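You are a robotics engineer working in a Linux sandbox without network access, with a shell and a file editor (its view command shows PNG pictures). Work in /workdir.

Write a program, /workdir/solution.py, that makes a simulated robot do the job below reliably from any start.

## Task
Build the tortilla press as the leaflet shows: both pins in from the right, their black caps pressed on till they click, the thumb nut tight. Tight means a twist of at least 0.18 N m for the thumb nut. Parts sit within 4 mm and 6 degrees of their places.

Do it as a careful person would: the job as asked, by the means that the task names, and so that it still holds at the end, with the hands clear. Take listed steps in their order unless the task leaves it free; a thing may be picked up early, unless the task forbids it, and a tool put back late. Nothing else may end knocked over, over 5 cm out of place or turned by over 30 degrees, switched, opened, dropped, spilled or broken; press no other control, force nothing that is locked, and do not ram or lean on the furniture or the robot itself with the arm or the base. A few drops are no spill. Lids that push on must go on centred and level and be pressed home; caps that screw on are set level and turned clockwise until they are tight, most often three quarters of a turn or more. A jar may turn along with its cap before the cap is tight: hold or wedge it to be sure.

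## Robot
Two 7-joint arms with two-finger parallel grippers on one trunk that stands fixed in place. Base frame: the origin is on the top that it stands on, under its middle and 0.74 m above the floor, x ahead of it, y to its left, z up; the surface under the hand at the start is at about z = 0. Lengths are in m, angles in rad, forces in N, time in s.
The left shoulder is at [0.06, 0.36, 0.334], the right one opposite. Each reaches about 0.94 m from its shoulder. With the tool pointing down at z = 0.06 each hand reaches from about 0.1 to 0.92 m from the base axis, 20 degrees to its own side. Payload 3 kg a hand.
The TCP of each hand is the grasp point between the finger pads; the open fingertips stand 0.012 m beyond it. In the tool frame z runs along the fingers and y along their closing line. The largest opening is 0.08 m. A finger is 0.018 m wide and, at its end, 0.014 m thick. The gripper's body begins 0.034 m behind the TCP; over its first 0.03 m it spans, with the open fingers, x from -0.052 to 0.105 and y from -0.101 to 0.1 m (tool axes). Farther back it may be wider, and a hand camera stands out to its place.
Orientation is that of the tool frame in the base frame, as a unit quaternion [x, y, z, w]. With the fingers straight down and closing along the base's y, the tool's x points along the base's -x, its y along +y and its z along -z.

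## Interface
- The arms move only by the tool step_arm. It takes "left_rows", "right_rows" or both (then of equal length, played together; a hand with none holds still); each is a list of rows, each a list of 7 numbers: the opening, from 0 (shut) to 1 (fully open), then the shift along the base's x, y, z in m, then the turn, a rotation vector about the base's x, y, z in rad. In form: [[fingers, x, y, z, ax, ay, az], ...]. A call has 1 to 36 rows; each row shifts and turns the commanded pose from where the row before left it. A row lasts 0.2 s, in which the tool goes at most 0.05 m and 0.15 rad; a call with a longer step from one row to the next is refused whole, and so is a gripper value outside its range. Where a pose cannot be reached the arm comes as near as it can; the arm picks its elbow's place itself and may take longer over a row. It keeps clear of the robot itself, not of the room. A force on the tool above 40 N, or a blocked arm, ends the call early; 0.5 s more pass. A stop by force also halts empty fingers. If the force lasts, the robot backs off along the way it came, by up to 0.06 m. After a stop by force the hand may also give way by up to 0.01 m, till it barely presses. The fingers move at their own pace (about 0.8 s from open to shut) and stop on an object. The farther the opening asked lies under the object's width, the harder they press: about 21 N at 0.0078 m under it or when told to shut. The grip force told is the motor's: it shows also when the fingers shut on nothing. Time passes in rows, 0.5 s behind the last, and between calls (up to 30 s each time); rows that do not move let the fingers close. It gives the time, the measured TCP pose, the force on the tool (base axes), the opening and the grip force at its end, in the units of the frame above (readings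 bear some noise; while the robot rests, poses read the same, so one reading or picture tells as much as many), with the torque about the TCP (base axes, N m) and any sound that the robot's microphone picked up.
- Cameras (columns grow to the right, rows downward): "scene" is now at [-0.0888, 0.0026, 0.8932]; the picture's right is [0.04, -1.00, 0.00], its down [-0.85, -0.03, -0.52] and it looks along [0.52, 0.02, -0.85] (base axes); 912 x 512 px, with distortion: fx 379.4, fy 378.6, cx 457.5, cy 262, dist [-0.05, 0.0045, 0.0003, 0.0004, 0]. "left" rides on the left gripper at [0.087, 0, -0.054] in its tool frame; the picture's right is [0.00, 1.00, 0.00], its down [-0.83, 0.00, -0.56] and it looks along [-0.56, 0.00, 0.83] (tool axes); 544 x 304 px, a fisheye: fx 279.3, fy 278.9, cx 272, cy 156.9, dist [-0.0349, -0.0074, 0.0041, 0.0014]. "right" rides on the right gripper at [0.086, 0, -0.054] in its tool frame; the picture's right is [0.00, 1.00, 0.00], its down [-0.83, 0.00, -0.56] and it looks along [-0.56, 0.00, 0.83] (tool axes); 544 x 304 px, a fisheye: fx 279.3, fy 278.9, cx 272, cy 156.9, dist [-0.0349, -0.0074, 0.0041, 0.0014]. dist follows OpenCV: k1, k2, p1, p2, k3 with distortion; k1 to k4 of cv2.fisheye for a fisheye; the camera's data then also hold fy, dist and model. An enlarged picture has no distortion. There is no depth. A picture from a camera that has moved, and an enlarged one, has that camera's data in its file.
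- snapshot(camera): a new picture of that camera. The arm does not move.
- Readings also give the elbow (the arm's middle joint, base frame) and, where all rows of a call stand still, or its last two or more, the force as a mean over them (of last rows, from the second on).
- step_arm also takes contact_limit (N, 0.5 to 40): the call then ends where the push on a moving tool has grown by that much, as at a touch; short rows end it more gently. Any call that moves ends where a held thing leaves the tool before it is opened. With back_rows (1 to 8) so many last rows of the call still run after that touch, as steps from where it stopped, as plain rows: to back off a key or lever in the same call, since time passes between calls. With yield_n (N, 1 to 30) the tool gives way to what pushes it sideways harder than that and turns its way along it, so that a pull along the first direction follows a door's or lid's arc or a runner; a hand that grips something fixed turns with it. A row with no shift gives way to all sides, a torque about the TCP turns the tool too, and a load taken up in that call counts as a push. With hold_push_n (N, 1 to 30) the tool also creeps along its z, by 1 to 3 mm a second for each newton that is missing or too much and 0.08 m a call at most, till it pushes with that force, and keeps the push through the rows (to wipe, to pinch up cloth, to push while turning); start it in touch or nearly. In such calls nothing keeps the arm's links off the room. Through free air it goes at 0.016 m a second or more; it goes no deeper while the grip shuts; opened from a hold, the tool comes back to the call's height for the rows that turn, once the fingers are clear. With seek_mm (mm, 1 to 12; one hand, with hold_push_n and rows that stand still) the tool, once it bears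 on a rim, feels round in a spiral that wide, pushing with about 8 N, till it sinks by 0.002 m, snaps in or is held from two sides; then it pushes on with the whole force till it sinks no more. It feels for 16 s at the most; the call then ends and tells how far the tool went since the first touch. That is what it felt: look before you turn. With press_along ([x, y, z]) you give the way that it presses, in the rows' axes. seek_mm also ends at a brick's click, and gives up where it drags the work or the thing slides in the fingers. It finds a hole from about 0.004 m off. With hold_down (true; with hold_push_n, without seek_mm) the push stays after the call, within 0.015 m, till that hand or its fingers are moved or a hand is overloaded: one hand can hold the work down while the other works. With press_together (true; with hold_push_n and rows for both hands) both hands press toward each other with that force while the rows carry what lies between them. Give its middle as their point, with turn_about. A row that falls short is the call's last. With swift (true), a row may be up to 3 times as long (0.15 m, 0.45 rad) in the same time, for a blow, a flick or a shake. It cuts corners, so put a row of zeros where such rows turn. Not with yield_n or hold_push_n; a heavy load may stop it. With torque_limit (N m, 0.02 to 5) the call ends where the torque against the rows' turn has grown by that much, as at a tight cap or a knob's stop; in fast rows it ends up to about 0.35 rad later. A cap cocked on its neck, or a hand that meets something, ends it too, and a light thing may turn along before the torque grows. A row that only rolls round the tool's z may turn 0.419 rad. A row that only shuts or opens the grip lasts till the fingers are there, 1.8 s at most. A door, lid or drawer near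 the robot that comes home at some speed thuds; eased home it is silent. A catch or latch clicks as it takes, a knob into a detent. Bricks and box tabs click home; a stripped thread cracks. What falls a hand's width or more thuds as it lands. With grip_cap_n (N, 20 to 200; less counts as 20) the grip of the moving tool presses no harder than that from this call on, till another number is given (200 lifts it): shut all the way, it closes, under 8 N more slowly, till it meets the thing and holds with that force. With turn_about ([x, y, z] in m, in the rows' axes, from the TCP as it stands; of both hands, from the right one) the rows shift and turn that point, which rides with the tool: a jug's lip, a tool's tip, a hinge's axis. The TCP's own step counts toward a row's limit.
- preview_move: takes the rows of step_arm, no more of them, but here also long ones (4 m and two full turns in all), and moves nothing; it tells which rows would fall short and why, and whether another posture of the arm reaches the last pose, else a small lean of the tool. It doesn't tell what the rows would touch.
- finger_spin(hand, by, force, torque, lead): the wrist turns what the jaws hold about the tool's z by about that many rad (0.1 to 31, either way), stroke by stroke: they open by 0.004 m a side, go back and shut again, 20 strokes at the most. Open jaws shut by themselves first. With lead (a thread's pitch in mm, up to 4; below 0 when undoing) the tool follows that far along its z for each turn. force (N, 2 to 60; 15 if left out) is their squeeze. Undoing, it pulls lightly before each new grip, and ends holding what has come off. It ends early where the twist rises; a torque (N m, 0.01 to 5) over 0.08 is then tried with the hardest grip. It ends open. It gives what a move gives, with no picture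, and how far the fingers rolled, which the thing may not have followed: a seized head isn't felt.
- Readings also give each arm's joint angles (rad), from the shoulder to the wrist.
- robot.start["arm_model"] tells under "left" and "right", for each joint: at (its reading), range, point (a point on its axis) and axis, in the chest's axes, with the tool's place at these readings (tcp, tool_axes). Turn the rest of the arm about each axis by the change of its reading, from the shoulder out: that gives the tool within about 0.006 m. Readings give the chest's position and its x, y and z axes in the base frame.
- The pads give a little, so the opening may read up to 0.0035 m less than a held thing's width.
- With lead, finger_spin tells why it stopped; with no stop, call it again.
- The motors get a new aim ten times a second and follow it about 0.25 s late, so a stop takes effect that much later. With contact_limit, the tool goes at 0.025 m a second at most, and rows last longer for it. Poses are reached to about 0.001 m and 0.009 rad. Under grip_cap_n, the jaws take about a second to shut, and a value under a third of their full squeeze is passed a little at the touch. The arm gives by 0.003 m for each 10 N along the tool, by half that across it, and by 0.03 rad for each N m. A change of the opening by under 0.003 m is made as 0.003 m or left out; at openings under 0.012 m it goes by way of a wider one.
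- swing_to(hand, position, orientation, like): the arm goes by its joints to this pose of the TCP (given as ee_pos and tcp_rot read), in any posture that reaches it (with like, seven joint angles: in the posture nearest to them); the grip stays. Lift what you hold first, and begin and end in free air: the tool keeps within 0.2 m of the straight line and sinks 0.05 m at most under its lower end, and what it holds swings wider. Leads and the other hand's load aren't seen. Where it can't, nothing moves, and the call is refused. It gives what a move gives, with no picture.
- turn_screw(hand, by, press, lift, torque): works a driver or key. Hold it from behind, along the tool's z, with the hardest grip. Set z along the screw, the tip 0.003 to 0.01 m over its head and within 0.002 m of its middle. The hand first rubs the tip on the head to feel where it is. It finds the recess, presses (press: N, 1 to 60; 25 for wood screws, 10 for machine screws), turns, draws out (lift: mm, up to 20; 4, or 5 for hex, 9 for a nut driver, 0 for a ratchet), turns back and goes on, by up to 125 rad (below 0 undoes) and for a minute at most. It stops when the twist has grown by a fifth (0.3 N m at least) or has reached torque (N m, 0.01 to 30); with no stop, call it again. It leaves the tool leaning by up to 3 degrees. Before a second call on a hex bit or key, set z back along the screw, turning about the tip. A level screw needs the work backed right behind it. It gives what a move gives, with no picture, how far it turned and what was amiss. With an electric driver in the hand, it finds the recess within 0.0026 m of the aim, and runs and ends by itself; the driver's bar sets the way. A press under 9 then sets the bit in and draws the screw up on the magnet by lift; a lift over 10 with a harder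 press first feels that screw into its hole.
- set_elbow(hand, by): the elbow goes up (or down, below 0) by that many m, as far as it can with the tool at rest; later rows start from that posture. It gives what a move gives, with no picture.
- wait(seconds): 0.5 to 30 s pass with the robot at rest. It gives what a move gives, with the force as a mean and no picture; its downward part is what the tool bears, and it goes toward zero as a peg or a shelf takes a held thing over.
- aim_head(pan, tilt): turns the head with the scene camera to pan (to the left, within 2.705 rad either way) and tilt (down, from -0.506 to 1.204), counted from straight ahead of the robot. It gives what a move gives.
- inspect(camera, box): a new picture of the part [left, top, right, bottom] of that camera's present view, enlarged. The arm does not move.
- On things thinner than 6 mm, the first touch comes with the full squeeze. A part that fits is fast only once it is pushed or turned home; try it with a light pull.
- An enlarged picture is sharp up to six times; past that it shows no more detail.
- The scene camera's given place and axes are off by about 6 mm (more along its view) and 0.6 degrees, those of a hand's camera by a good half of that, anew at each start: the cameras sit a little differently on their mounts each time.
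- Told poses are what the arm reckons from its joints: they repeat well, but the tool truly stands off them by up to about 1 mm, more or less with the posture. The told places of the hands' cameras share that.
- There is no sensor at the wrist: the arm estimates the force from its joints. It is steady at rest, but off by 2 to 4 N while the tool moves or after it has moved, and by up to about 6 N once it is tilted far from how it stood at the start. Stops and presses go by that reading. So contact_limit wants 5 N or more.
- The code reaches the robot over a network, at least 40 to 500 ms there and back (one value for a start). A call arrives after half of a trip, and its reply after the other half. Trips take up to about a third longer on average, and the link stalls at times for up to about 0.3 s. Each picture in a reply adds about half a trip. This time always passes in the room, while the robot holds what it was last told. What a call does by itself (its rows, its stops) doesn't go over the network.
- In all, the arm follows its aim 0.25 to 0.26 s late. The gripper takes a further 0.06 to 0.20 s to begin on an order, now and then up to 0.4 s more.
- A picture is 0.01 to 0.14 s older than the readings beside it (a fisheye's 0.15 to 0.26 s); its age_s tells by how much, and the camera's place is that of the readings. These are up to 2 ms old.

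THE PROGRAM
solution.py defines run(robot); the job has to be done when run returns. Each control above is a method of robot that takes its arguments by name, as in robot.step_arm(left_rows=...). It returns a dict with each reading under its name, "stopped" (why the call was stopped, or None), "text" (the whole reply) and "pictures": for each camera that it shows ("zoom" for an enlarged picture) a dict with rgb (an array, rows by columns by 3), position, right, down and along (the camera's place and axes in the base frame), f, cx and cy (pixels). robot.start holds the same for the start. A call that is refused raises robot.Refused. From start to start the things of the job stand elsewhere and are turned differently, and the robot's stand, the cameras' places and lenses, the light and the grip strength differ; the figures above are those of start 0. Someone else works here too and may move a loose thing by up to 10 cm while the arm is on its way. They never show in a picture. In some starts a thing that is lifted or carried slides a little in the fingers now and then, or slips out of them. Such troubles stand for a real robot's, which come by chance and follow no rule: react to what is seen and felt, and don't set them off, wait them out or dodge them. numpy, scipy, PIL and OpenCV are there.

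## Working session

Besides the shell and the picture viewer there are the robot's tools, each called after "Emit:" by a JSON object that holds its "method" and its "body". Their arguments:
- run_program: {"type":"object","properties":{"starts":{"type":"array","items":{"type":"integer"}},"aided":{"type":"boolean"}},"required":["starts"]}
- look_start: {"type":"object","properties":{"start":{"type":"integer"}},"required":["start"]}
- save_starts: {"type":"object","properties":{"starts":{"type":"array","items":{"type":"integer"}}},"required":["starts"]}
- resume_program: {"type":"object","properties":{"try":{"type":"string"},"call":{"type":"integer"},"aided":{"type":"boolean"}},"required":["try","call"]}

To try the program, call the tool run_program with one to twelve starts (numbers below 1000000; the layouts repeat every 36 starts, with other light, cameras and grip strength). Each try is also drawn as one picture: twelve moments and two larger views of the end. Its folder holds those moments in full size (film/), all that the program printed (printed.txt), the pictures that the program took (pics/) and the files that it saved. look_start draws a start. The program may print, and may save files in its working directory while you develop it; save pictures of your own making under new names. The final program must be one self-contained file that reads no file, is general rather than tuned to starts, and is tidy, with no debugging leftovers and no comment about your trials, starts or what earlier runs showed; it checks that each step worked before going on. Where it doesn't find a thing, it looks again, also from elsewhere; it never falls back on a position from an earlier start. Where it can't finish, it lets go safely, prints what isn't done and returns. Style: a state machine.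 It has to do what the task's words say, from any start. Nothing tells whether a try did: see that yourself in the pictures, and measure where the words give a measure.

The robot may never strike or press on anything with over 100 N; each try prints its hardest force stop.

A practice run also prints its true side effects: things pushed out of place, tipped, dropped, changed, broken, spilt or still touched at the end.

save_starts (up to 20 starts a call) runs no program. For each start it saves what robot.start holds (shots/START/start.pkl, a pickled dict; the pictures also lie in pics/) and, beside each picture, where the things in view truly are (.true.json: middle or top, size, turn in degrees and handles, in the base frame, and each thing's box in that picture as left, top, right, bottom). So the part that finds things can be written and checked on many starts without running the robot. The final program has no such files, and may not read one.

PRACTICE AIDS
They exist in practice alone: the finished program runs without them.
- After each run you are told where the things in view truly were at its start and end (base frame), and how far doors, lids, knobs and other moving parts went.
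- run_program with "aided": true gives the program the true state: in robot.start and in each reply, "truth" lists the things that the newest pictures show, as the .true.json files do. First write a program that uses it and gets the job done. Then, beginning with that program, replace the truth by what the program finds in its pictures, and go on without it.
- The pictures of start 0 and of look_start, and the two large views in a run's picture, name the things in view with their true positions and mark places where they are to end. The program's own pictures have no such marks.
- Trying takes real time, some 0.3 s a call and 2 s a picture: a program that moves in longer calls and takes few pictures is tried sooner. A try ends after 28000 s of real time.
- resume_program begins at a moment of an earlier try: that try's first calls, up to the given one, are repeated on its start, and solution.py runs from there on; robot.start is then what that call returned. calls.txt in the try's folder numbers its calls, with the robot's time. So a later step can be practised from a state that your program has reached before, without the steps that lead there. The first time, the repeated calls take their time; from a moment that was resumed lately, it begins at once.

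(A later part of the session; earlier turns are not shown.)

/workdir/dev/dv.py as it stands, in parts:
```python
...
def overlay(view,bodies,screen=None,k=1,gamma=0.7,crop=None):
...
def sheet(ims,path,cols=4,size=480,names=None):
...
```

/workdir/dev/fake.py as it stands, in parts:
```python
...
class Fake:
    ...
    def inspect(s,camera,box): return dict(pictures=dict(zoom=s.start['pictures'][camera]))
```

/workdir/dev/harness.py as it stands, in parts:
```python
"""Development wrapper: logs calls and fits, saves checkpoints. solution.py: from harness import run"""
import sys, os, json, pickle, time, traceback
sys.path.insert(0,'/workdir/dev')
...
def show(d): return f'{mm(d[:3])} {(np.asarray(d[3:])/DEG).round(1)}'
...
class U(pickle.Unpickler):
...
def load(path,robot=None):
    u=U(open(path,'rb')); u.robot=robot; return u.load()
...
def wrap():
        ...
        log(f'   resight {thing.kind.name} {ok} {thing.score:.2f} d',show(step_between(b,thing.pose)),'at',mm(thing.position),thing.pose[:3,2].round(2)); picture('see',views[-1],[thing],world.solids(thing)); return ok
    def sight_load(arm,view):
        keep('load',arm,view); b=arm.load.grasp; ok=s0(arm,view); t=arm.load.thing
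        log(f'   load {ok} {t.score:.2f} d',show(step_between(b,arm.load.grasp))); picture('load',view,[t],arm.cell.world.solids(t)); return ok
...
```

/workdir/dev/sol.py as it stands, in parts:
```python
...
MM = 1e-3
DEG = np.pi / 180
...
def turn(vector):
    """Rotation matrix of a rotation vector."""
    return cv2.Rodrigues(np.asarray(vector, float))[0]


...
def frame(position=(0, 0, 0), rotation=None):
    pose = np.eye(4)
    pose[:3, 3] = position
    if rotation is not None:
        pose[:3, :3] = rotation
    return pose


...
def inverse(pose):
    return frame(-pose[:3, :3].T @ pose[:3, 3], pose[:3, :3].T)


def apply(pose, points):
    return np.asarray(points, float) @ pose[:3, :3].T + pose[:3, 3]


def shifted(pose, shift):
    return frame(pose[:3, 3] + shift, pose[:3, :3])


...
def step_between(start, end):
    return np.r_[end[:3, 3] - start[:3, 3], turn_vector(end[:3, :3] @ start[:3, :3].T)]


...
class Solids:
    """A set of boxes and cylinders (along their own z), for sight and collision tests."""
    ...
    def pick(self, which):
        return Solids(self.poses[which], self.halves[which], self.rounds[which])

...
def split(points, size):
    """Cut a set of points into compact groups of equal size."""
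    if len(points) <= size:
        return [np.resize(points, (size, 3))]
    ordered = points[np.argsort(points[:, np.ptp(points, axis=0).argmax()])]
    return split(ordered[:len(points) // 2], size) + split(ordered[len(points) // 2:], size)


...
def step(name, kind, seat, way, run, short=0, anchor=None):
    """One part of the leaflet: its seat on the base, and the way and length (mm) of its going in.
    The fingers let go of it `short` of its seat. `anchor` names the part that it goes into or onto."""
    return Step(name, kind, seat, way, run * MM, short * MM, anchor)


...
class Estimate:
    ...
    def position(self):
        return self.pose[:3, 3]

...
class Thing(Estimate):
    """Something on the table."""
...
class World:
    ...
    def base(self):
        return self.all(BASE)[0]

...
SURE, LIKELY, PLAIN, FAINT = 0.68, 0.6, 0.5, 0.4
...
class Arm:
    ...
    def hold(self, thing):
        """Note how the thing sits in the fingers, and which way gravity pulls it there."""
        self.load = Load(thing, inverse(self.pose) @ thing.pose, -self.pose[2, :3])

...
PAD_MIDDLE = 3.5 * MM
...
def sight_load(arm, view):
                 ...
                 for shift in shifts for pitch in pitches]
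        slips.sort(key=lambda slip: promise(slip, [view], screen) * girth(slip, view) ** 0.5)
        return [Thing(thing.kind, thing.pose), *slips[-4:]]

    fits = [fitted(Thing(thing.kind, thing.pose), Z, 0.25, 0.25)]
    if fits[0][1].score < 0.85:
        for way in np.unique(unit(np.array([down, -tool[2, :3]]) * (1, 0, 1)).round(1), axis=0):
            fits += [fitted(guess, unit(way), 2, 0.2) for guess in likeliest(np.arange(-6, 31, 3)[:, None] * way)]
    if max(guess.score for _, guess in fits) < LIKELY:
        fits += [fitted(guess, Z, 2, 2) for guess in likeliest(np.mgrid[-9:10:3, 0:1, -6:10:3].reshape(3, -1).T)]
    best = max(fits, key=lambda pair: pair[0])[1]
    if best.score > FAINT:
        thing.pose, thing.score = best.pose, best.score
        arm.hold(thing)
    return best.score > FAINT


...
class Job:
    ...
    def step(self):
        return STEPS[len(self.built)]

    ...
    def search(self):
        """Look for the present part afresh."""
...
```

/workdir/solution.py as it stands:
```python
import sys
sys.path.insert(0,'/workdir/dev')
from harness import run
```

View /workdir/v/a.png

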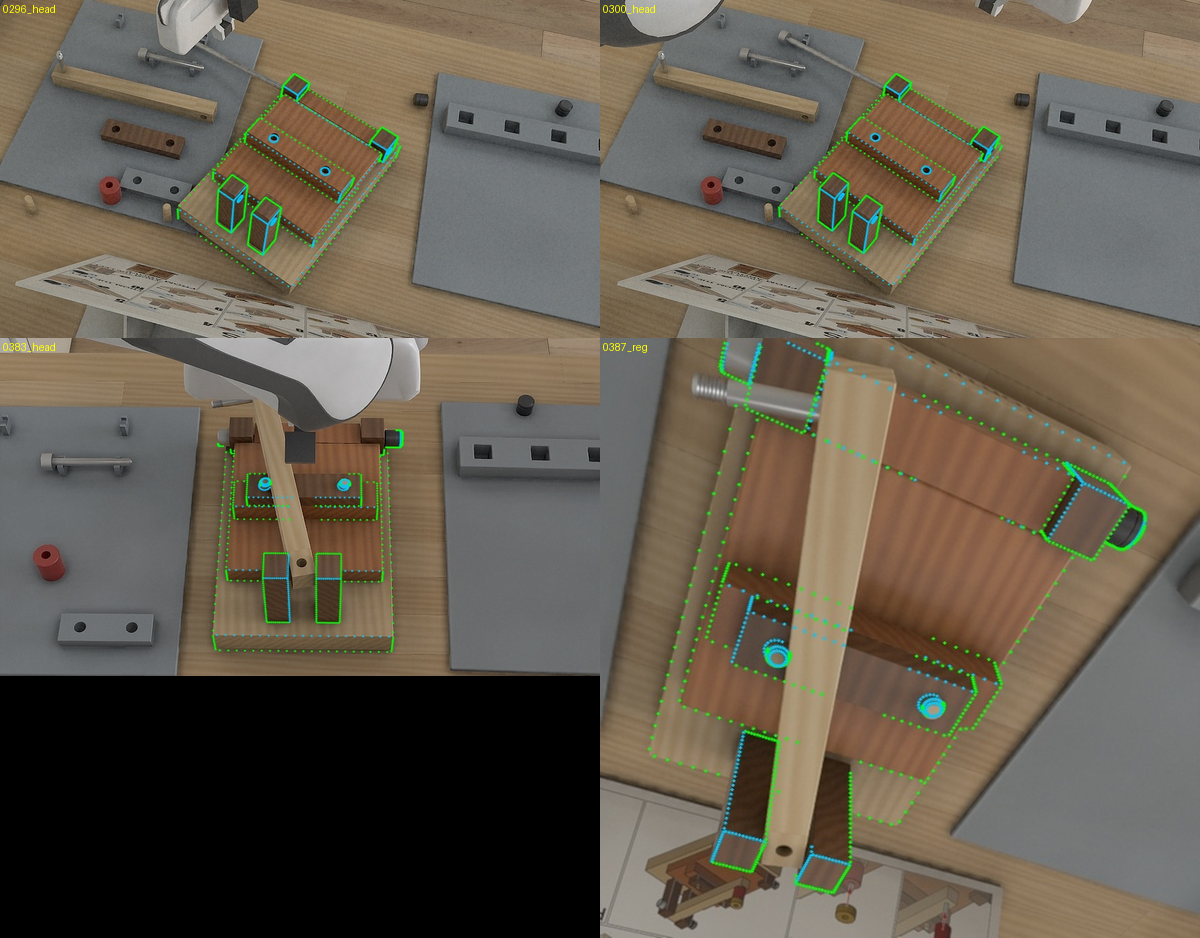

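```bash
cd /workdir
python3 - <<'EOF'
import glob,re,collections,numpy as np
S=collections.defaultdict(list); seeks=[]; second=[]
for f in sorted(glob.glob('/workdir/runs/0[34]*/log.txt')):
    if int(f.split('/')[3][:3])<34: continue
    L=open(f).read().split('\n'); st=name=None; last=None
    for i,l in enumerate(L):
        m=re.match(r'== #\d+ (\w+) \[(.*)\]',l)
        if m:
            st,name=m.groups()
            if st=='insert' and last is not None: S[name.replace('left ','').replace('right ','')].append(last); last=None
        m=re.match(r'\s+load True ([\d.]+)',l)
        if m: last=float(m.group(1))
        if st=='insert' and "'contact_limit': 12}" in l: second.append((f.split('/')[3],name,re.search(r'\dr (\[.*?\])',l).group(1),'STOP' in l, 'seek_mm' in L[i+2], next((x[:50] for x in L[i:i+9] if x.startswith(('PRINT','=='))),'')[:44]))
for k,v in S.items(): print(k.ljust(22),len(v),np.round(np.sort(v)[:6],2),'med',np.median(v))
for s in second: print(*s)
EOF
```

```text
tall post              86 [0.63 0.64 0.64 0.64 0.64 0.65] med 0.73
short post             87 [0.58 0.6  0.62 0.62 0.64 0.64] med 0.82
plate                  42 [0.68 0.72 0.75 0.76 0.79 0.81] med 0.84
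long pin               41 [0.53 0.55 0.57 0.58 0.6  0.62] med 0.72
cap of the long pin    40 [0.68 0.7  0.74 0.75 0.76 0.77] med 0.86
dowel                  78 [0.6  0.64 0.65 0.67 0.68 0.7 ] med 0.86
pressure block         38 [0.51 0.52 0.52 0.52 0.52 0.53] med 0.595
lever                  36 [0.65 0.88 0.9  0.9  0.91 0.91] med 0.93
short pin              36 [0.85 0.86 0.86 0.86 0.86 0.87] med 0.9
cap of the short pin   36 [0.69 0.83 0.84 0.84 0.85 0.85] med 0.87
red grip               35 [0.65 0.66 0.67 0.68 0.69 0.71] med 0.81
thumb nut              36 [0.62 0.7  0.73 0.75 0.76 0.78] med 0.93
035_start1 right short post [  0.    0.  -16.5] True True == #143 verify [right short post] real 363 c
035_start1 left dowel [  0.   0. -18.] False False == #272 verify [left dowel] real 562 cpu 110
035_start22 right dowel [  0.    0.  -16.9] False False == #934 verify [right dowel] real 1620 cpu 3
035_start6 right short post [  0.    0.  -19.3] True True == #192 verify [right short post] real 464 c
035_start8 left short post [  0.    0.  -15.5] False False == #142 verify [left short post] real 387 cp
035_start8 right short post [  0.    0.  -16.7] True True == #184 verify [right short post] real 465 c
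039_start39 left short post [  0.    0.  -17.6] False False == #121 verify [left short post] real 483 cp
039_start43 left short post [  0.   0. -17.] False False == #131 verify [left short post] real 508 cp
039_start43 right short post [  0.    0.  -17.3] True True == #156 verify [right short post] real 566 c
039_start45 left dowel [  0.    0.  -17.9] False False == #282 verify [left dowel] real 830 cpu 156
039_start46 left short post [  0.    0.  -17.5] False False == #120 verify [left short post] real 483 cp
041_start17 left short post [  0.    0.  -15.6] False False == #149 verify [left short post] real 567 cp
041_start2 right short post [  0.    0.  -16.1] False False == #152 verify [right short post] real 523 c
041_start20 right short post [  0.    0.  -15.1] False False == #143 verify [right short post] real 512 c
042_start26 left short post [  0.    0.  -17.4] False False == #125 verify [left short post] real 456 cp
042_start26 right dowel [  0.    0.  -17.6] True False == #356 verify [right dowel] real 1072 cpu 2
042_start28 left short post [  0.    0.  -16.9] True True == #122 verify [left short post] real 458 cp
042_start31 right short post [  0.    0.  -17.5] True True == #144 verify [right short post] real 447 c
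045_start73 red grip [  0.    0.  -13.9] True True == #538 verify [red grip] real 1540 cpu 246
045_start74 left short post [ 0.   0.  -5.2] True True PRINT Trouble: the left short post does not 
045_start74 left short post [  0.    0.  -23.5] True True PRINT Trouble: the left short post does not 
045_start74 left short post [  0.   0. -18.] True True PRINT Trouble: the left short post does not 
045_start75 left short post [  0.    0.  -17.5] True True == #158 verify [left short post] real 582 cp
```

```bash
cd /workdir && cat src/10_geometry.py | sed -n 1,330p
```

```text
import itertools
from collections import Counter, namedtuple
from functools import cache, cached_property, partial

import cv2
import numpy as np
from scipy.sparse.csgraph import dijkstra
from scipy.spatial import cKDTree
from scipy.spatial.transform import Rotation

MM = 1e-3
DEG = np.pi / 180
X, Y, Z = np.eye(3)


# ---------------------------------------------------------------- geometry

def unit(v):
    return v / np.maximum(np.linalg.norm(v, axis=-1, keepdims=True), 1e-12)


def turn(vector):
    """Rotation matrix of a rotation vector."""
    return cv2.Rodrigues(np.asarray(vector, float))[0]


def turn_vector(rotation):
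    return Rotation.from_matrix(rotation).as_rotvec()


def frame(position=(0, 0, 0), rotation=None):
    pose = np.eye(4)
    pose[:3, 3] = position
    if rotation is not None:
        pose[:3, :3] = rotation
    return pose


def spin(axis, angle):
    return frame(rotation=turn(axis * angle))


def inverse(pose):
    return frame(-pose[:3, :3].T @ pose[:3, 3], pose[:3, :3].T)


def apply(pose, points):
    return np.asarray(points, float) @ pose[:3, :3].T + pose[:3, 3]


def shifted(pose, shift):
    return frame(pose[:3, 3] + shift, pose[:3, :3])


def nudged(pose, step):
    """The pose shifted by step[:3] and turned about its own origin by step[3:]."""
    return frame(pose[:3, 3] + step[:3], turn(step[3:]) @ pose[:3, :3])


def step_between(start, end):
    return np.r_[end[:3, 3] - start[:3, 3], turn_vector(end[:3, :3] @ start[:3, :3].T)]


def distance(a, b):
    return np.linalg.norm(a[:3, 3] - b[:3, 3])


def angle_between(a, b):
    return np.arccos(np.clip(unit(a) @ unit(b), -1, 1))


def turn_onto(a, b):
    """The shortest rotation that takes direction a to direction b."""
    axis = np.cross(a, b)
    if np.linalg.norm(axis) < 1e-9:
        axis = np.cross(a, X if abs(a[0]) < 0.9 else Y)
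    return turn(unit(axis) * angle_between(a, b))


def cross(a, b):
    return a[..., [1, 2, 0]] * b[..., [2, 0, 1]] - a[..., [2, 0, 1]] * b[..., [1, 2, 0]]


class Solids:
    """A set of boxes and cylinders (along their own z), for sight and collision tests."""

    def __init__(self, poses=(), halves=(), rounds=()):
        self.poses = np.array(poses, float).reshape(-1, 4, 4)
        self.halves = np.array(halves, float).reshape(-1, 3)
        self.rounds = np.array(rounds, bool)

    def __len__(self):
        return len(self.rounds)

    @staticmethod
    def join(sets):
        sets = [Solids(), *sets]
        return Solids(*(np.concatenate([getattr(s, name) for s in sets])
                        for name in ('poses', 'halves', 'rounds')))

    def moved(self, pose):
        return Solids(pose @ self.poses, self.halves, self.rounds)

    def grown(self, margin):
        return Solids(self.poses, self.halves + margin, self.rounds)

    def pick(self, which):
        return Solids(self.poses[which], self.halves[which], self.rounds[which])

    def local(self, points):
        return (points[None] - self.poses[:, None, :3, 3]) @ self.poses[:, :3, :3]

    def distances(self, points):
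        """Signed distance from each solid (rows) to each point (columns)."""
        return self.distances_local(self.local(points))

    def distances_local(self, points):
        q = np.abs(points)
        q[self.rounds, :, 0] = np.hypot(q[self.rounds, :, 0], q[self.rounds, :, 1])
        q[self.rounds, :, 1] = -1
        q -= self.halves[:, None]
        a, b, c = q[..., 0], q[..., 1], q[..., 2]
        outside = np.sqrt(np.maximum(a, 0) ** 2 + np.maximum(b, 0) ** 2 + np.maximum(c, 0) ** 2)
        return outside + np.minimum(np.maximum(np.maximum(a, b), c), 0)

    def near(self, point, reach):
        return self.pick(self.distances(np.array([point]))[:, 0] < reach)

    def hide(self, points, eye):
        """Which points are hidden from the eye."""
        if not len(self) or not len(points):
            return np.zeros(len(points), bool)
        middle = points.mean(0)
        spread = np.linalg.norm(points - middle, axis=1).max()
        centres = self.poses[:, :3, 3] - middle
        sight = eye - middle
        along = np.clip(centres @ sight / (sight @ sight), 0, 1)
        aside = np.linalg.norm(centres - along[:, None] * sight, axis=1)
        close = self.pick(aside < spread + np.linalg.norm(self.halves, axis=1))
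        start = close.local(points)
        ray = close.local(eye[None]) - start
        ray[np.abs(ray) < 1e-9] = 1e-9
        half = close.halves[:, None]
        first, second = (-half - start) / ray, (half - start) / ray
        low, high = np.minimum(first, second), np.maximum(first, second)
        enter = np.maximum(np.maximum(low[..., 0], low[..., 1]), np.maximum(low[..., 2], 0))
        leave = np.minimum(np.minimum(high[..., 0], high[..., 1]), np.minimum(high[..., 2], 1))
        hit = enter < leave
        r = close.rounds
        flat, way = start[r, :, :2], ray[r, :, :2]
        nearest = np.clip(-(flat * way).sum(2) / (way * way).sum(2), enter[r], leave[r])
        hit[r] &= np.linalg.norm(flat + nearest[..., None] * way, axis=2) < close.halves[r, :1]
        return hit.any(0)


def split(points, size):
    """Cut a set of points into compact groups of equal size."""
    if len(points) <= size:
        return [np.resize(points, (size, 3))]
    ordered = points[np.argsort(points[:, np.ptp(points, axis=0).argmax()])]
    return split(ordered[:len(points) // 2], size) + split(ordered[len(points) // 2:], size)


class Cloud:
    """The skin of something that moves, grouped for quick distance tests."""

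    def __init__(self, points):
        self.groups = np.array(split(points, 48))
        self.centres = (self.groups.min(1) + self.groups.max(1)) / 2
        self.radii = np.linalg.norm(self.groups - self.centres[:, None], axis=2).max(1)

    def gaps(self, poses, solids, reach):
        """For each pose the least distance to the solids, as far as it is under `reach`."""
        gaps = np.full(len(poses), reach)
        for first in range(0, len(poses), 100):
            batch = poses[first:first + 100]
            centres = self.centres @ batch[:, :3, :3].transpose(0, 2, 1) + batch[:, None, :3, 3]
            middle = centres.mean((0, 1))
            spread = (np.linalg.norm(centres - middle, axis=2) + self.radii).max()
            close = solids.near(middle, spread + reach)
            rough = close.distances(centres.reshape(-1, 3)).reshape(len(close), *centres.shape[:2])
            solid, pose, group = np.nonzero(rough - self.radii < reach)
            relative = np.linalg.inv(close.poses)[solid] @ batch[pose]
            local = self.groups[group] @ relative[:, :3, :3].transpose(0, 2, 1) + relative[:, None, :3, 3]
            np.minimum.at(gaps, first + pose, close.pick(solid).distances_local(local).min(1))
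        return gaps


class Shape:
    """A rigid model: solids, sample points on its edges and on its skin. Sizes are given in mm."""

    def __init__(self, spacing):
        self.spacing = spacing
        self.solids = Solids()
        self.edges = np.zeros((0, 4, 3))
        self.sides = np.zeros((0, 4))
        self.skin = np.zeros((0, 2, 3))
        self.hulls = []

    @cached_property
    def cloud(self):
        return Cloud(self.skin[:, 0])

    @cached_property
    def core(self):
        """Points well inside the solids."""
        random = np.random.default_rng(0)
        areas = np.sort(self.solids.halves)[:, 1:].prod(1)
        which = random.choice(len(areas), 40, p=areas / areas.sum())
        inside = random.uniform(-1, 1, (40, 3)) * np.maximum(self.solids.halves[which] - 3 * MM, 0.3 * MM)
        inside[self.solids.rounds[which], :2] *= 0.75
        return np.einsum('nij,nj->ni', self.solids.poses[which, :3, :3], inside) + self.solids.poses[which, :3, 3]

    def count(self, length, spacing=None):
        return max(2, int(round(length) / (spacing or self.spacing) + 0.5))

    def add_edges(self, points, tangents, first, second):
        parts = np.broadcast_arrays(np.asarray(points) * MM, tangents, first, second)
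        self.edges = np.concatenate([self.edges, np.stack(parts, 1)])

    def add_skin(self, points, normals):
        parts = np.broadcast_arrays(np.asarray(points) * MM, normals)
        self.skin = np.concatenate([self.skin, np.stack(parts, 1)])

    def add_solid(self, centre, half, is_round, rotation=None):
        solid = Solids([frame(np.array(centre) * MM, rotation)], [np.array(half) * MM], [is_round])
        self.solids = Solids.join([self.solids, solid])

    def line(self, start, end, first, second):
        start, end = np.array(start, float), np.array(end, float)
        n = int(3.3 * np.sqrt(self.count(np.linalg.norm(end - start))))
        points = start + (np.arange(n)[:, None] + 0.5) / n * (end - start)
        self.add_edges(points, unit(end - start), first, second)
        return self

    def box(self, xs, ys, zs, drawn=True):
        bounds = np.array([xs, ys, zs], float)
        centre, half = bounds.mean(1), np.abs(np.diff(bounds)[:, 0]) / 2
        self.add_solid(centre, half, False)
        self.hulls.append((centre + half * list(itertools.product((-1, 1), repeat=3))) * MM)
        for i in range(3):
            j, k = (i + 1) % 3, (i + 2) % 3
            a, b, c = np.eye(3)[[i, j, k]]
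            if drawn:
                for s, t in itertools.product((-1, 1), repeat=2):
                    middle = centre + s * half[j] * b + t * half[k] * c
                    self.line(middle - half[i] * a, middle + half[i] * a, s * b, t * c)
            u, v = (np.linspace(-1, 1, self.count(2 * half[m], 2.5 * self.spacing) + 1) * half[m]
                    for m in (j, k))
            grid = (u[:, None, None] * b + v[None, :, None] * c).reshape(-1, 3)
            for s in (-1, 1):
                self.add_skin(centre + s * half[i] * a + grid, s * a)
        return self

    def include(self, other, position, rotation):
        """Add another shape, shifted and turned."""
        pose = frame(np.array(position) * MM, rotation)
        self.solids = Solids.join([self.solids, other.solids.moved(pose)])
        self.add_skin(apply(pose, other.skin[:, 0]) / MM, other.skin[:, 1] @ rotation.T)
        self.add_edges(apply(pose, other.edges[:, 0]) / MM, *other.edges[:, 1:].transpose(1, 0, 2) @ rotation.T)
        self.hulls += [apply(pose, hull) for hull in other.hulls]
        return self

    def ring(self, radius, least=12):
        n = max(least, self.count(2 * np.pi * radius))
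        angles = (np.arange(n) + 0.5) * 2 * np.pi / n
        return np.stack([np.cos(angles), np.sin(angles), np.zeros(n)], 1)

    def hole(self, centre, normal, diameter):
        radial = self.ring(diameter / 2, 20) @ turn_onto(Z, normal).T
        self.add_edges(centre + radial * diameter / 2, np.cross(normal, radial), normal, normal)
        return self

    def square_hole(self, centre, width):
        corners = centre + width / 2 * np.array([[1, 1, 0], [-1, 1, 0], [-1, -1, 0], [1, -1, 0]])
        for i in range(4):
            self.line(corners[i - 1], corners[i], Z, Z)
        return self

    def lathe(self, profile, at=(0, 0)):
        """A turned solid along z; the profile lists (radius, height) from the bottom up."""
        at = np.r_[at, 0.0]
        profile = np.array([(0, profile[0][1]), *profile, (0, profile[-1][1])], float)
        run = np.diff(profile, axis=0)
        normals = unit(np.stack([run[:, 1], -run[:, 0]], 1))
        hull = []
        for (radius, height), below, above in zip(profile[1:-1], normals, normals[1:]):
            radial = self.ring(radius)
            self.add_edges(at + radial * radius + height * Z, np.cross(Z, radial),
                           radial * below[0] + Z * below[1], radial * above[0] + Z * above[1])
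            hull.append(at + self.ring(0) * radius + height * Z)
        self.hulls.append(np.concatenate(hull) * MM)
        for (r0, z0), (r1, z1), normal in zip(profile, profile[1:], normals):
            for f in np.linspace(0, 1, self.count(np.hypot(r1 - r0, z1 - z0), 2.5 * self.spacing)):
                radial = self.ring(max(r0, r1) / 2.5, 8)
                self.add_skin(at + radial * (r0 + f * (r1 - r0)) + (z0 + f * (z1 - z0)) * Z,
                              radial * normal[0] + Z * normal[1])
            if z1 > z0:
                radius = min(r0, r1)
                self.add_solid(at + (z0 + z1) / 2 * Z, (radius, radius, (z1 - z0) / 2), True)
                n = self.count(z1 - z0)
                f = (np.arange(n)[:, None] + 0.5) / n
                points = ((1 - f) * (r0, z0) + f * (r1, z1)) * MM
                self.sides = np.concatenate([self.sides, np.c_[points, np.tile(normal, (n, 1))]])
                self.lathe_at = at * MM
        return self

    def outline(self, eye):
        """Edge points that face the eye (own frame): points, tangents, and outward
        normals, which are zero where the edge isn't part of the silhouette."""
        points, tangents, first, second = self.edges.transpose(1, 0, 2)
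        sight = unit(eye - points)
        a, b = (sight * first).sum(1), (sight * second).sum(1)
        keep = np.maximum(a, b) > 0.1
        outward = (first + second) * (np.minimum(a, b) < 0)[:, None]
        found = [(points[keep], tangents[keep], outward[keep])]
        if len(self.sides):
            eye = eye - self.lathe_at
            radius, height, nr, nz = self.sides.T
            cosine = (radius - nz * (eye[2] - height) / nr) / max(np.hypot(*eye[:2]), 1e-6)
            keep = np.abs(cosine) < 0.98
            radius, height, nr, nz = self.sides[keep].T[:, :, None]
            for sign in (-1, 1):
                angle = np.arctan2(eye[1], eye[0]) + sign * np.arccos(cosine[keep])
                radial = np.stack([np.cos(angle), np.sin(angle), 0 * angle], 1)
                found.append((self.lathe_at + radial * radius + Z * height,
                              Z * nr - radial * nz, radial * nr + Z * nz))
        return tuple(np.concatenate(column) for column in zip(*found))
```

```bash
cd /workdir && grep -h "went since" runs/03[5-9]*/log.txt runs/04*/log.txt | cut -c1-90; cat src/30_fit.py; ls dev; cat dev/dv.py | head -40
```

```text
      the right tool went since the first touch: [-0.0005, -0.0007, -0.0156] | stopped in 
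      the right tool went since the first touch: [0.0002, 0.0026, -0.0169] | stopped in ro
      the right tool went since the first touch: [-0.0009, -0.0003, -0.016] | stopped in r
      the right tool went since the first touch: [-0.0008, -0.0037, -0.0001] | stopped in 
      the right tool went since the first touch: [-0.0028, -0.0001, -0.0178] | stopped in 
      the right tool went since the first touch: [-0.0007, -0.0006, -0.0158] | stopped in 
      the left tool went since the first touch: [0.0024, -0.0001, -0.029]
      the left tool went since the first touch: [-0.009, 0.0012, -0.0007]
      the left tool went since the first touch: [-0.005, 0.0031, -0.0004] | stopped in row
      the left tool went since the first touch: [-0.0023, 0.003, -0.0139] | stopped in row
      the left tool went since the first touch: [-0.0006, 0.0009, -0.0156] | stopped in ro


# ---------------------------------------------------------------- fitting models to pictures

class Estimate:
    """A pose that a fit may adjust, with what was believed about it beforehand."""

    def __init__(self, pose=None, shape=None, shift=1.0, rotation=1.0):
        self.pose = np.eye(4) if pose is None else pose
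        self.shape, self.riders = shape, []
        self.believe(shift, rotation)

    def believe(self, shift, rotation, axes=np.eye(3)):
        """Take the present pose as known within these spreads along and about the axes."""
        scaled = np.kron(np.eye(2), axes) / np.r_[np.broadcast_to(shift, 3), np.broadcast_to(rotation, 3)]
        self.prior, self.info = self.pose, scaled @ scaled.T
        return self

    def move_to(self, pose):
        """Give it a new pose, and take along what rides on it."""
        for rider in self.riders:
            rider.pose = pose @ inverse(self.pose) @ rider.pose
        self.pose = pose

    @property
    def position(self):
        return self.pose[:3, 3]

    @property
    def solids(self):
        return self.shape.solids.moved(self.pose)


def told_pose(picture):
    axes = np.array([picture['right'], picture['down'], picture['along']]).T
    return frame(picture['position'], Rotation.from_matrix(axes).as_matrix())


class View:
    """An enlarged picture. `mount` corrects the camera's seat, `stance` the arm's reckoning;
    `white` is the camera's tone of the press base, `screen` the solids of the robot that may hide things."""

    def __init__(self, picture, camera, carrier, stance):
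        self.rgb = picture['rgb']
        self.told = frame((carrier @ camera.seat)[:3, 3], told_pose(picture)[:3, :3])
        self.f, self.centre = picture['f'], np.array([picture['cx'], picture['cy']]) - 0.5
        self.size = np.array(self.rgb.shape[1::-1])
        self.mount, self.white, self.stance, self.screen = camera.mount, camera.white, stance, Solids()

    @property
    def pose(self):
        seated = self.told @ self.mount.pose
        return frame(seated[:3, 3] + self.stance.position, self.stance.pose[:3, :3] @ seated[:3, :3])

    @property
    def eye(self):
        return self.pose[:3, 3]

    def project(self, points):
        pose = self.pose
        local = (points - pose[:3, 3]) @ pose[:3, :3]
        return self.f * local[..., :2] / np.maximum(local[..., 2:], 1e-3) + self.centre

    def contains(self, pixels, margin=2):
        return ((pixels > margin) & (pixels < self.size - 1 - margin)).all(-1)

    def rays(self, pixels):
        local = np.c_[(pixels - self.centre) / self.f, np.ones(len(pixels))]
        return unit(local @ self.pose[:3, :3].T)

    def on_level(self, pixels, height):
        rays = self.rays(pixels)
        return self.eye + rays * ((height - self.eye[2]) / np.minimum(rays[:, 2:], -1e-3))

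    def scale(self, point):
        """Pixels per metre at that point."""
        pose = self.pose
        return self.f / max((point - pose[:3, 3]) @ pose[:3, 2], 0.02)

    def colours(self, pixels, blur):
        """The picture at these pixels (a 2-D array of them), smoothed and lifted off black."""
        low = np.clip(pixels.min((0, 1)) - 3 * blur, 0, self.size - 2).astype(int)
        high = np.clip(pixels.max((0, 1)) + 3 * blur + 2, low + 2, self.size).astype(int)
        patch = self.rgb[low[1]:high[1], low[0]:high[0]].astype(np.float32)
        patch = cv2.GaussianBlur(patch, (4 * blur + 1,) * 2, blur)
        return cv2.remap(patch, (pixels - low).astype(np.float32), None, cv2.INTER_LINEAR,
                         borderMode=cv2.BORDER_REPLICATE) + BLACK_LEVEL


NEAREST = 30 * MM
Trace = namedtuple('Trace', 'points normals outer')


def trace(view, body, screen):
    """The edges of a body that the view shows: points in the body's frame, their
    normals in the picture, and which of them lie on the silhouette."""
    eye = view.eye
    local, tangents, outward = body.shape.outline(apply(inverse(body.pose), eye))
    points = apply(body.pose, local)
    pixels = view.project(points)
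    keep = np.flatnonzero(view.contains(pixels, 3) & (np.linalg.norm(points - eye, axis=1) > NEAREST))
    hiding = Solids.join([body.solids.grown(-0.15 * MM), screen])
    keep = keep[~hiding.hide(points[keep] + 0.4 * MM * unit(eye - points[keep]), eye)]
    points, pixels, axes = points[keep], pixels[keep], body.pose[:3, :3].T
    along = unit(view.project(points + 0.1 * MM * tangents[keep] @ axes) - pixels)
    normals = along[:, ::-1] * (1, -1)
    side = ((view.project(points + 0.1 * MM * outward[keep] @ axes) - pixels) * normals).sum(1)
    normals[side < 0] *= -1
    return Trace(local[keep], normals, outward[keep].any(1))


def find_edges(view, pixels, normals, reach):
    """Search along each normal for the likeliest edge: its offset in pixels and its strength (0 to 1)."""
    pitch = 1 if reach <= 14 else 2
    n = int(np.ceil(reach / pitch)) + 2
    offsets = np.arange(-n, n + 1) * pitch
    line = pixels[:, None] + offsets[None, :, None] * normals[:, None]
    aside = 2 * pitch * normals[:, None, ::-1] * (1, -1)
    profile = view.colours(np.concatenate([line - aside, line, line + aside]), pitch)
    profile = profile.reshape(3, len(pixels), -1, 3).sum(0) / 3
    change = (profile[:, 2:] - profile[:, :-2]) / profile.mean(1)[:, None] @ TONES
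    slope = np.sqrt(np.einsum('ijk,ijk->ij', change, change))
    before, here, after = slope[:, :-2], slope[:, 1:-1], slope[:, 2:]
    strength = here ** 2 / (here ** 2 + EDGE_CONTRAST ** 2) * ((here >= before) & (here > after))
    merit = strength * here ** 0.25 * np.exp(-0.5 * (offsets[2:-2] / (0.6 * reach)) ** 2)
    best = np.arange(len(pixels)), merit.argmax(1)
    bend = np.minimum(before[best] - 2 * here[best] + after[best], -1e-9)
    fraction = np.clip(0.5 * (before[best] - after[best]) / bend, -0.5, 0.5)
    return offsets[2:-2][best[1]] + pitch * fraction, strength[best]


TONES = np.array([[0.3, 0.5, 0.2], [1.5, -1.5, 0], [0, 1.5, -1.5]], np.float32).T
BLACK_LEVEL = 12
EDGE_CONTRAST = 0.06
EDGE_SPREAD = 0.5
EDGE_COUNT = 20
MODEL_SPREAD = 0.15 * MM
BEVEL = 0.2 * MM
PLAY = 0.5 * MM
Match = namedtuple('Match', 'view body')


def fit(matches, free, screen, reaches, steps=2):
    """Adjust the `free` estimates until the bodies' edges lie on those in the views.

    `reaches` are the shrinking search distances in metres. Some errors are shared by all edges of
    a body: its outline may be a little larger or smaller, and a rider has some play."""
    slots = {id(e): slice(6 * i, 6 * i + 6) for i, e in enumerate(free)}
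    bodies = list({id(m.body): m.body for m in matches}.values())
    for stage, reach in enumerate(reaches):
        if stage % 2 == 0:
            traces = [trace(view, body, Solids.join([screen, view.screen] + [b.solids for b in bodies if b is not body]))
                      for view, body in matches]
        for _ in range(steps):
            hessian, gradient = np.zeros((6 * len(free),) * 2), np.zeros(6 * len(free))
            for estimate in free:
                slot = slots[id(estimate)]
                hessian[slot, slot] += estimate.info
                gradient[slot] += estimate.info @ step_between(estimate.pose, estimate.prior)
            for (view, body), edges in zip(matches, traces):
                if len(edges.points) < 4:
                    continue
                camera = view.pose
                axes, eye = camera[:3, :3], camera[:3, 3]
                points = apply(body.pose, edges.points)
                local = (points - eye) @ axes
                flat = local[:, :2] / local[:, 2:]
                scale = view.f / np.median(local[:, 2])
                span = np.clip(reach * scale, 2.0, 60.0)
                offset, strength = find_edges(view, view.f * flat + view.centre, edges.normals, span)
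                weight = strength / (1 + (offset / max(0.3 * span, 0.8)) ** 2) ** 2
                weight *= min(1, EDGE_COUNT / max(weight.sum(), 1)) / max(EDGE_SPREAD, 0.08 * span, MODEL_SPREAD * scale) ** 2
                pull = view.f / local[:, 2:] * np.c_[edges.normals, -(edges.normals * flat).sum(1)]
                world = pull @ axes.T
                rows = np.zeros((len(points), len(gradient)))
                for mover in free:
                    if body is mover or body in mover.riders:
                        rows[:, slots[id(mover)]] = np.c_[world, cross(points - mover.position, world)]
                if id(view.stance) in slots:
                    rows[:, slots[id(view.stance)]] = -np.c_[world, cross(points - eye, world)]
                if id(view.mount) in slots:
                    rows[:, slots[id(view.mount)]] = -np.c_[pull, cross(local, pull)]
                play = PLAY * any(body in mover.riders for mover in free)
                shared = scale * np.c_[play * edges.normals, BEVEL * edges.outer]
                weighted = rows.T * weight
                weighted -= weighted @ shared @ np.linalg.solve(np.eye(3) + shared.T * weight @ shared, shared.T * weight)
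                hessian += weighted @ rows
                gradient += weighted @ offset
            change = np.linalg.solve(hessian, gradient)
            for estimate in free:
                estimate.move_to(nudged(estimate.pose, change[slots[id(estimate)]]))
__pycache__
at.py
both.sh
cand0.pkl
cand1.pkl
cand2.pkl
cand3.pkl
caps.txt
cfg.json
data.py
dv.py
ed.py
fake.py
feat.pkl
harness.py
meas.py
meas2.py
reg.py
reg2.py
sol.py
t1.py
t10.py
t11.py
t12.py
t13.py
t14.py
t15.py
t16.py
t17.py
t18.py
t19.py
t2.py
t20.py
t3.py
t30.py
t31.py
t32.py
t33.py
t4.py
t40.py
t41.py
t42.py
t43.py
t44.py
t45.py
t5.py
t50.py
t51.py
t52.py
t53.py
t54.py
t55.py
t56.py
t6.py
t60.py
t61.py
t62.py
t63.py
t64.py
t65.py
t66.py
t67.py
t7.py
t70.py
t71.py
t72.py
t8.py
t9.py
tw.py
worlds
xl.py
import sys; sys.path.insert(0,'/workdir/dev'); sys.path.insert(0,'/workdir')
from sol import *
import pickle, time, glob
from PIL import Image, ImageDraw
np.set_printoptions(precision=3,suppress=True,linewidth=160)
def overlay(view,bodies,screen=None,k=1,gamma=0.7,crop=None):
    im=(255*(view.rgb/255.)**gamma).astype(np.uint8)
    im=cv2.resize(im,None,fx=k,fy=k,interpolation=cv2.INTER_CUBIC)
    for b in bodies:
        t=trace(view,b,Solids.join([screen or Solids()]+[o.solids for o in bodies if o is not b]))
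        if not len(t.points): continue
        for p,o in zip(view.project(apply(b.pose,t.points)),t.outer):
            cv2.circle(im,tuple(int(v) for v in np.round(((p+.5)*k-.5)*16)),14,(0,255,0) if o else (0,200,255),-1,cv2.LINE_AA,4)
    return im
def sheet(ims,path,cols=4,size=480,names=None):
    h=max(int(size*i.shape[0]/i.shape[1]) for i in ims)
    out=Image.new('RGB',(cols*size,h*((len(ims)+cols-1)//cols)))
    for i,a in enumerate(ims):
        a=Image.fromarray(a).resize((size,int(size*a.shape[0]/a.shape[1])),Image.LANCZOS)
        ImageDraw.Draw(a).text((3,3),str(names[i] if names else i),fill='yellow')
        out.paste(a,(size*(i%cols),h*(i//cols)))
    out.save(path)
```

```bash
cd /workdir && cat > dev/t80.py <<'EOF'
from harness import *
import harness, dv
R='/workdir/runs/045_start73/'
job,_=load(R+'ck/0515_grasp.pkl'); arm,view=load(R+'fits/0520_load.pkl')
part,plan=job.part,job.plan
change=part.pose@inverse(job.seen); tool=change@plan.pick.tool; wanted=change@plan.origin.pose
closing=tool[:3,1]; step=step_between(part.pose,wanted); print('tip',show(step),'closing',closing, 'askew',plan.origin.askew/DEG)
turning=step[3:]-closing*(step[3:]@closing); pivot=apply(tool,PAD_MIDDLE*Z)
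pose=frame(pivot,turn(turning))@frame(-pivot)@part.pose
pose=shifted(pose,closing*(step_between(pose,wanted)[:3]@closing))
print('vs planned',show(step_between(inverse(tool)@wanted,inverse(tool)@pose)))
t=arm.load.thing; t.pose=arm.pose@inverse(tool)@pose; arm.load=arm.load._replace(grasp=inverse(tool)@pose)
ims=[overlay(view,[t],Solids())]
b=arm.load.grasp; print(sight_load(arm,view),t.score,show(step_between(b,arm.load.grasp)))
ims.append(overlay(view,[t],Solids())); dv.sheet(ims,'/workdir/v/a.png',2,500)
EOF
cd dev && python3 t80.py
```

```text
tip [-0.  -2.4  0.3] [-14.  -0.  -0.] closing [-0.5   0.84 -0.21] askew 14.0
vs planned [-0.7  0.  -1. ] [ 0.6 -6.9 -0.5]
True 0.6112643355437526 [ 9.1  0.1 -2.5] [0.  1.2 0. ]
```

View /workdir/v/a.png

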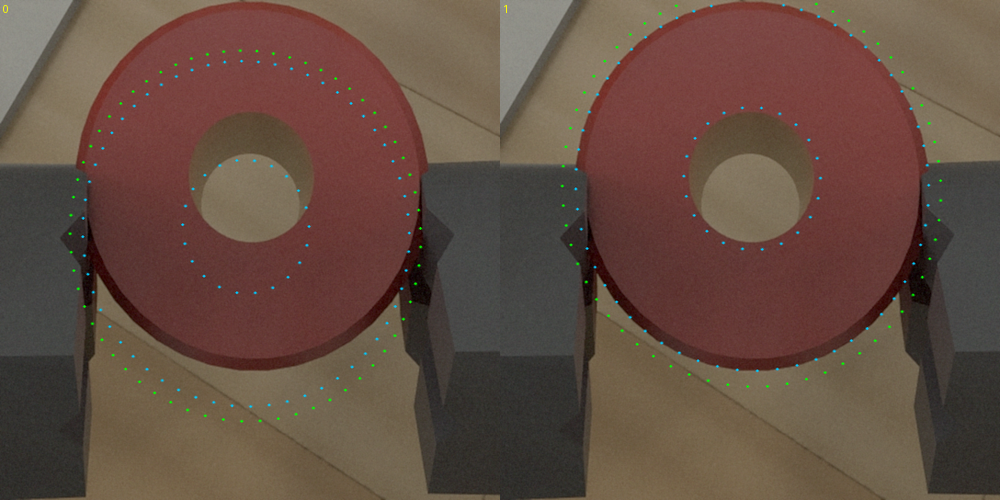

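```bash
cd /workdir && cat > dev/t81.py <<'EOF'
from harness import *
import harness, dv, inspect, sol
src=inspect.getsource(sol.sight_load).replace('< LIKELY','< 0.8').replace('def sight_load','def sl2'); exec(src,vars(sol))
n=0; ims=[]; names=[]
for f in sorted(glob.glob('/workdir/runs/045*/fits/*_load.pkl'))+sorted(glob.glob('/workdir/runs/042_start2[3-6]*/fits/*_load.pkl')):
    arm,view=load(f); t=arm.load.thing; b=arm.load.grasp
    sol.sight_load(arm,view); s1,g1,p1=t.score,arm.load.grasp,t.pose
    if s1>0.8 or s1<0.6: continue
    arm,view=load(f); t=arm.load.thing; t0=time.time(); sol.sl2(arm,view); n+=1
    d=step_between(g1,arm.load.grasp)
    if np.linalg.norm(d[:3])>0.5*MM or np.linalg.norm(d[3:])>DEG:
        print(f[14:],t.kind.name,'%.2f -> %.2f'%(s1,t.score),show(d),'%.1fs'%(time.time()-t0),flush=True)
        ims+=[overlay(view,[Thing(t.kind,p1)],Solids()),overlay(view,[t],Solids())]; names+=[f[18:36],'new']
print(n); dv.sheet(ims[:24],'/workdir/v/a.png',6,300,names)
EOF
cd dev && sed -i 's/^import sys, os, json, pickle, time, traceback/import sys, os, json, pickle, time, traceback, glob/' harness.py && timeout 560 python3 t81.py
```

```text
045_start73/fits/0520_load.pkl red grip 0.60 -> 0.80 [-1.4  0.5  7.8] [-0.1 22.  -0.1] 3.3s
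045_start73/fits/0524_load.pkl red grip 0.66 -> 0.84 [-3.   0.1  3.8] [0.1 2.6 0.4] 2.7s
045_start73/fits/0530_load.pkl red grip 0.65 -> 0.80 [-1.7 -0.1  2.7] [0.1 2.  0.4] 1.7s
```

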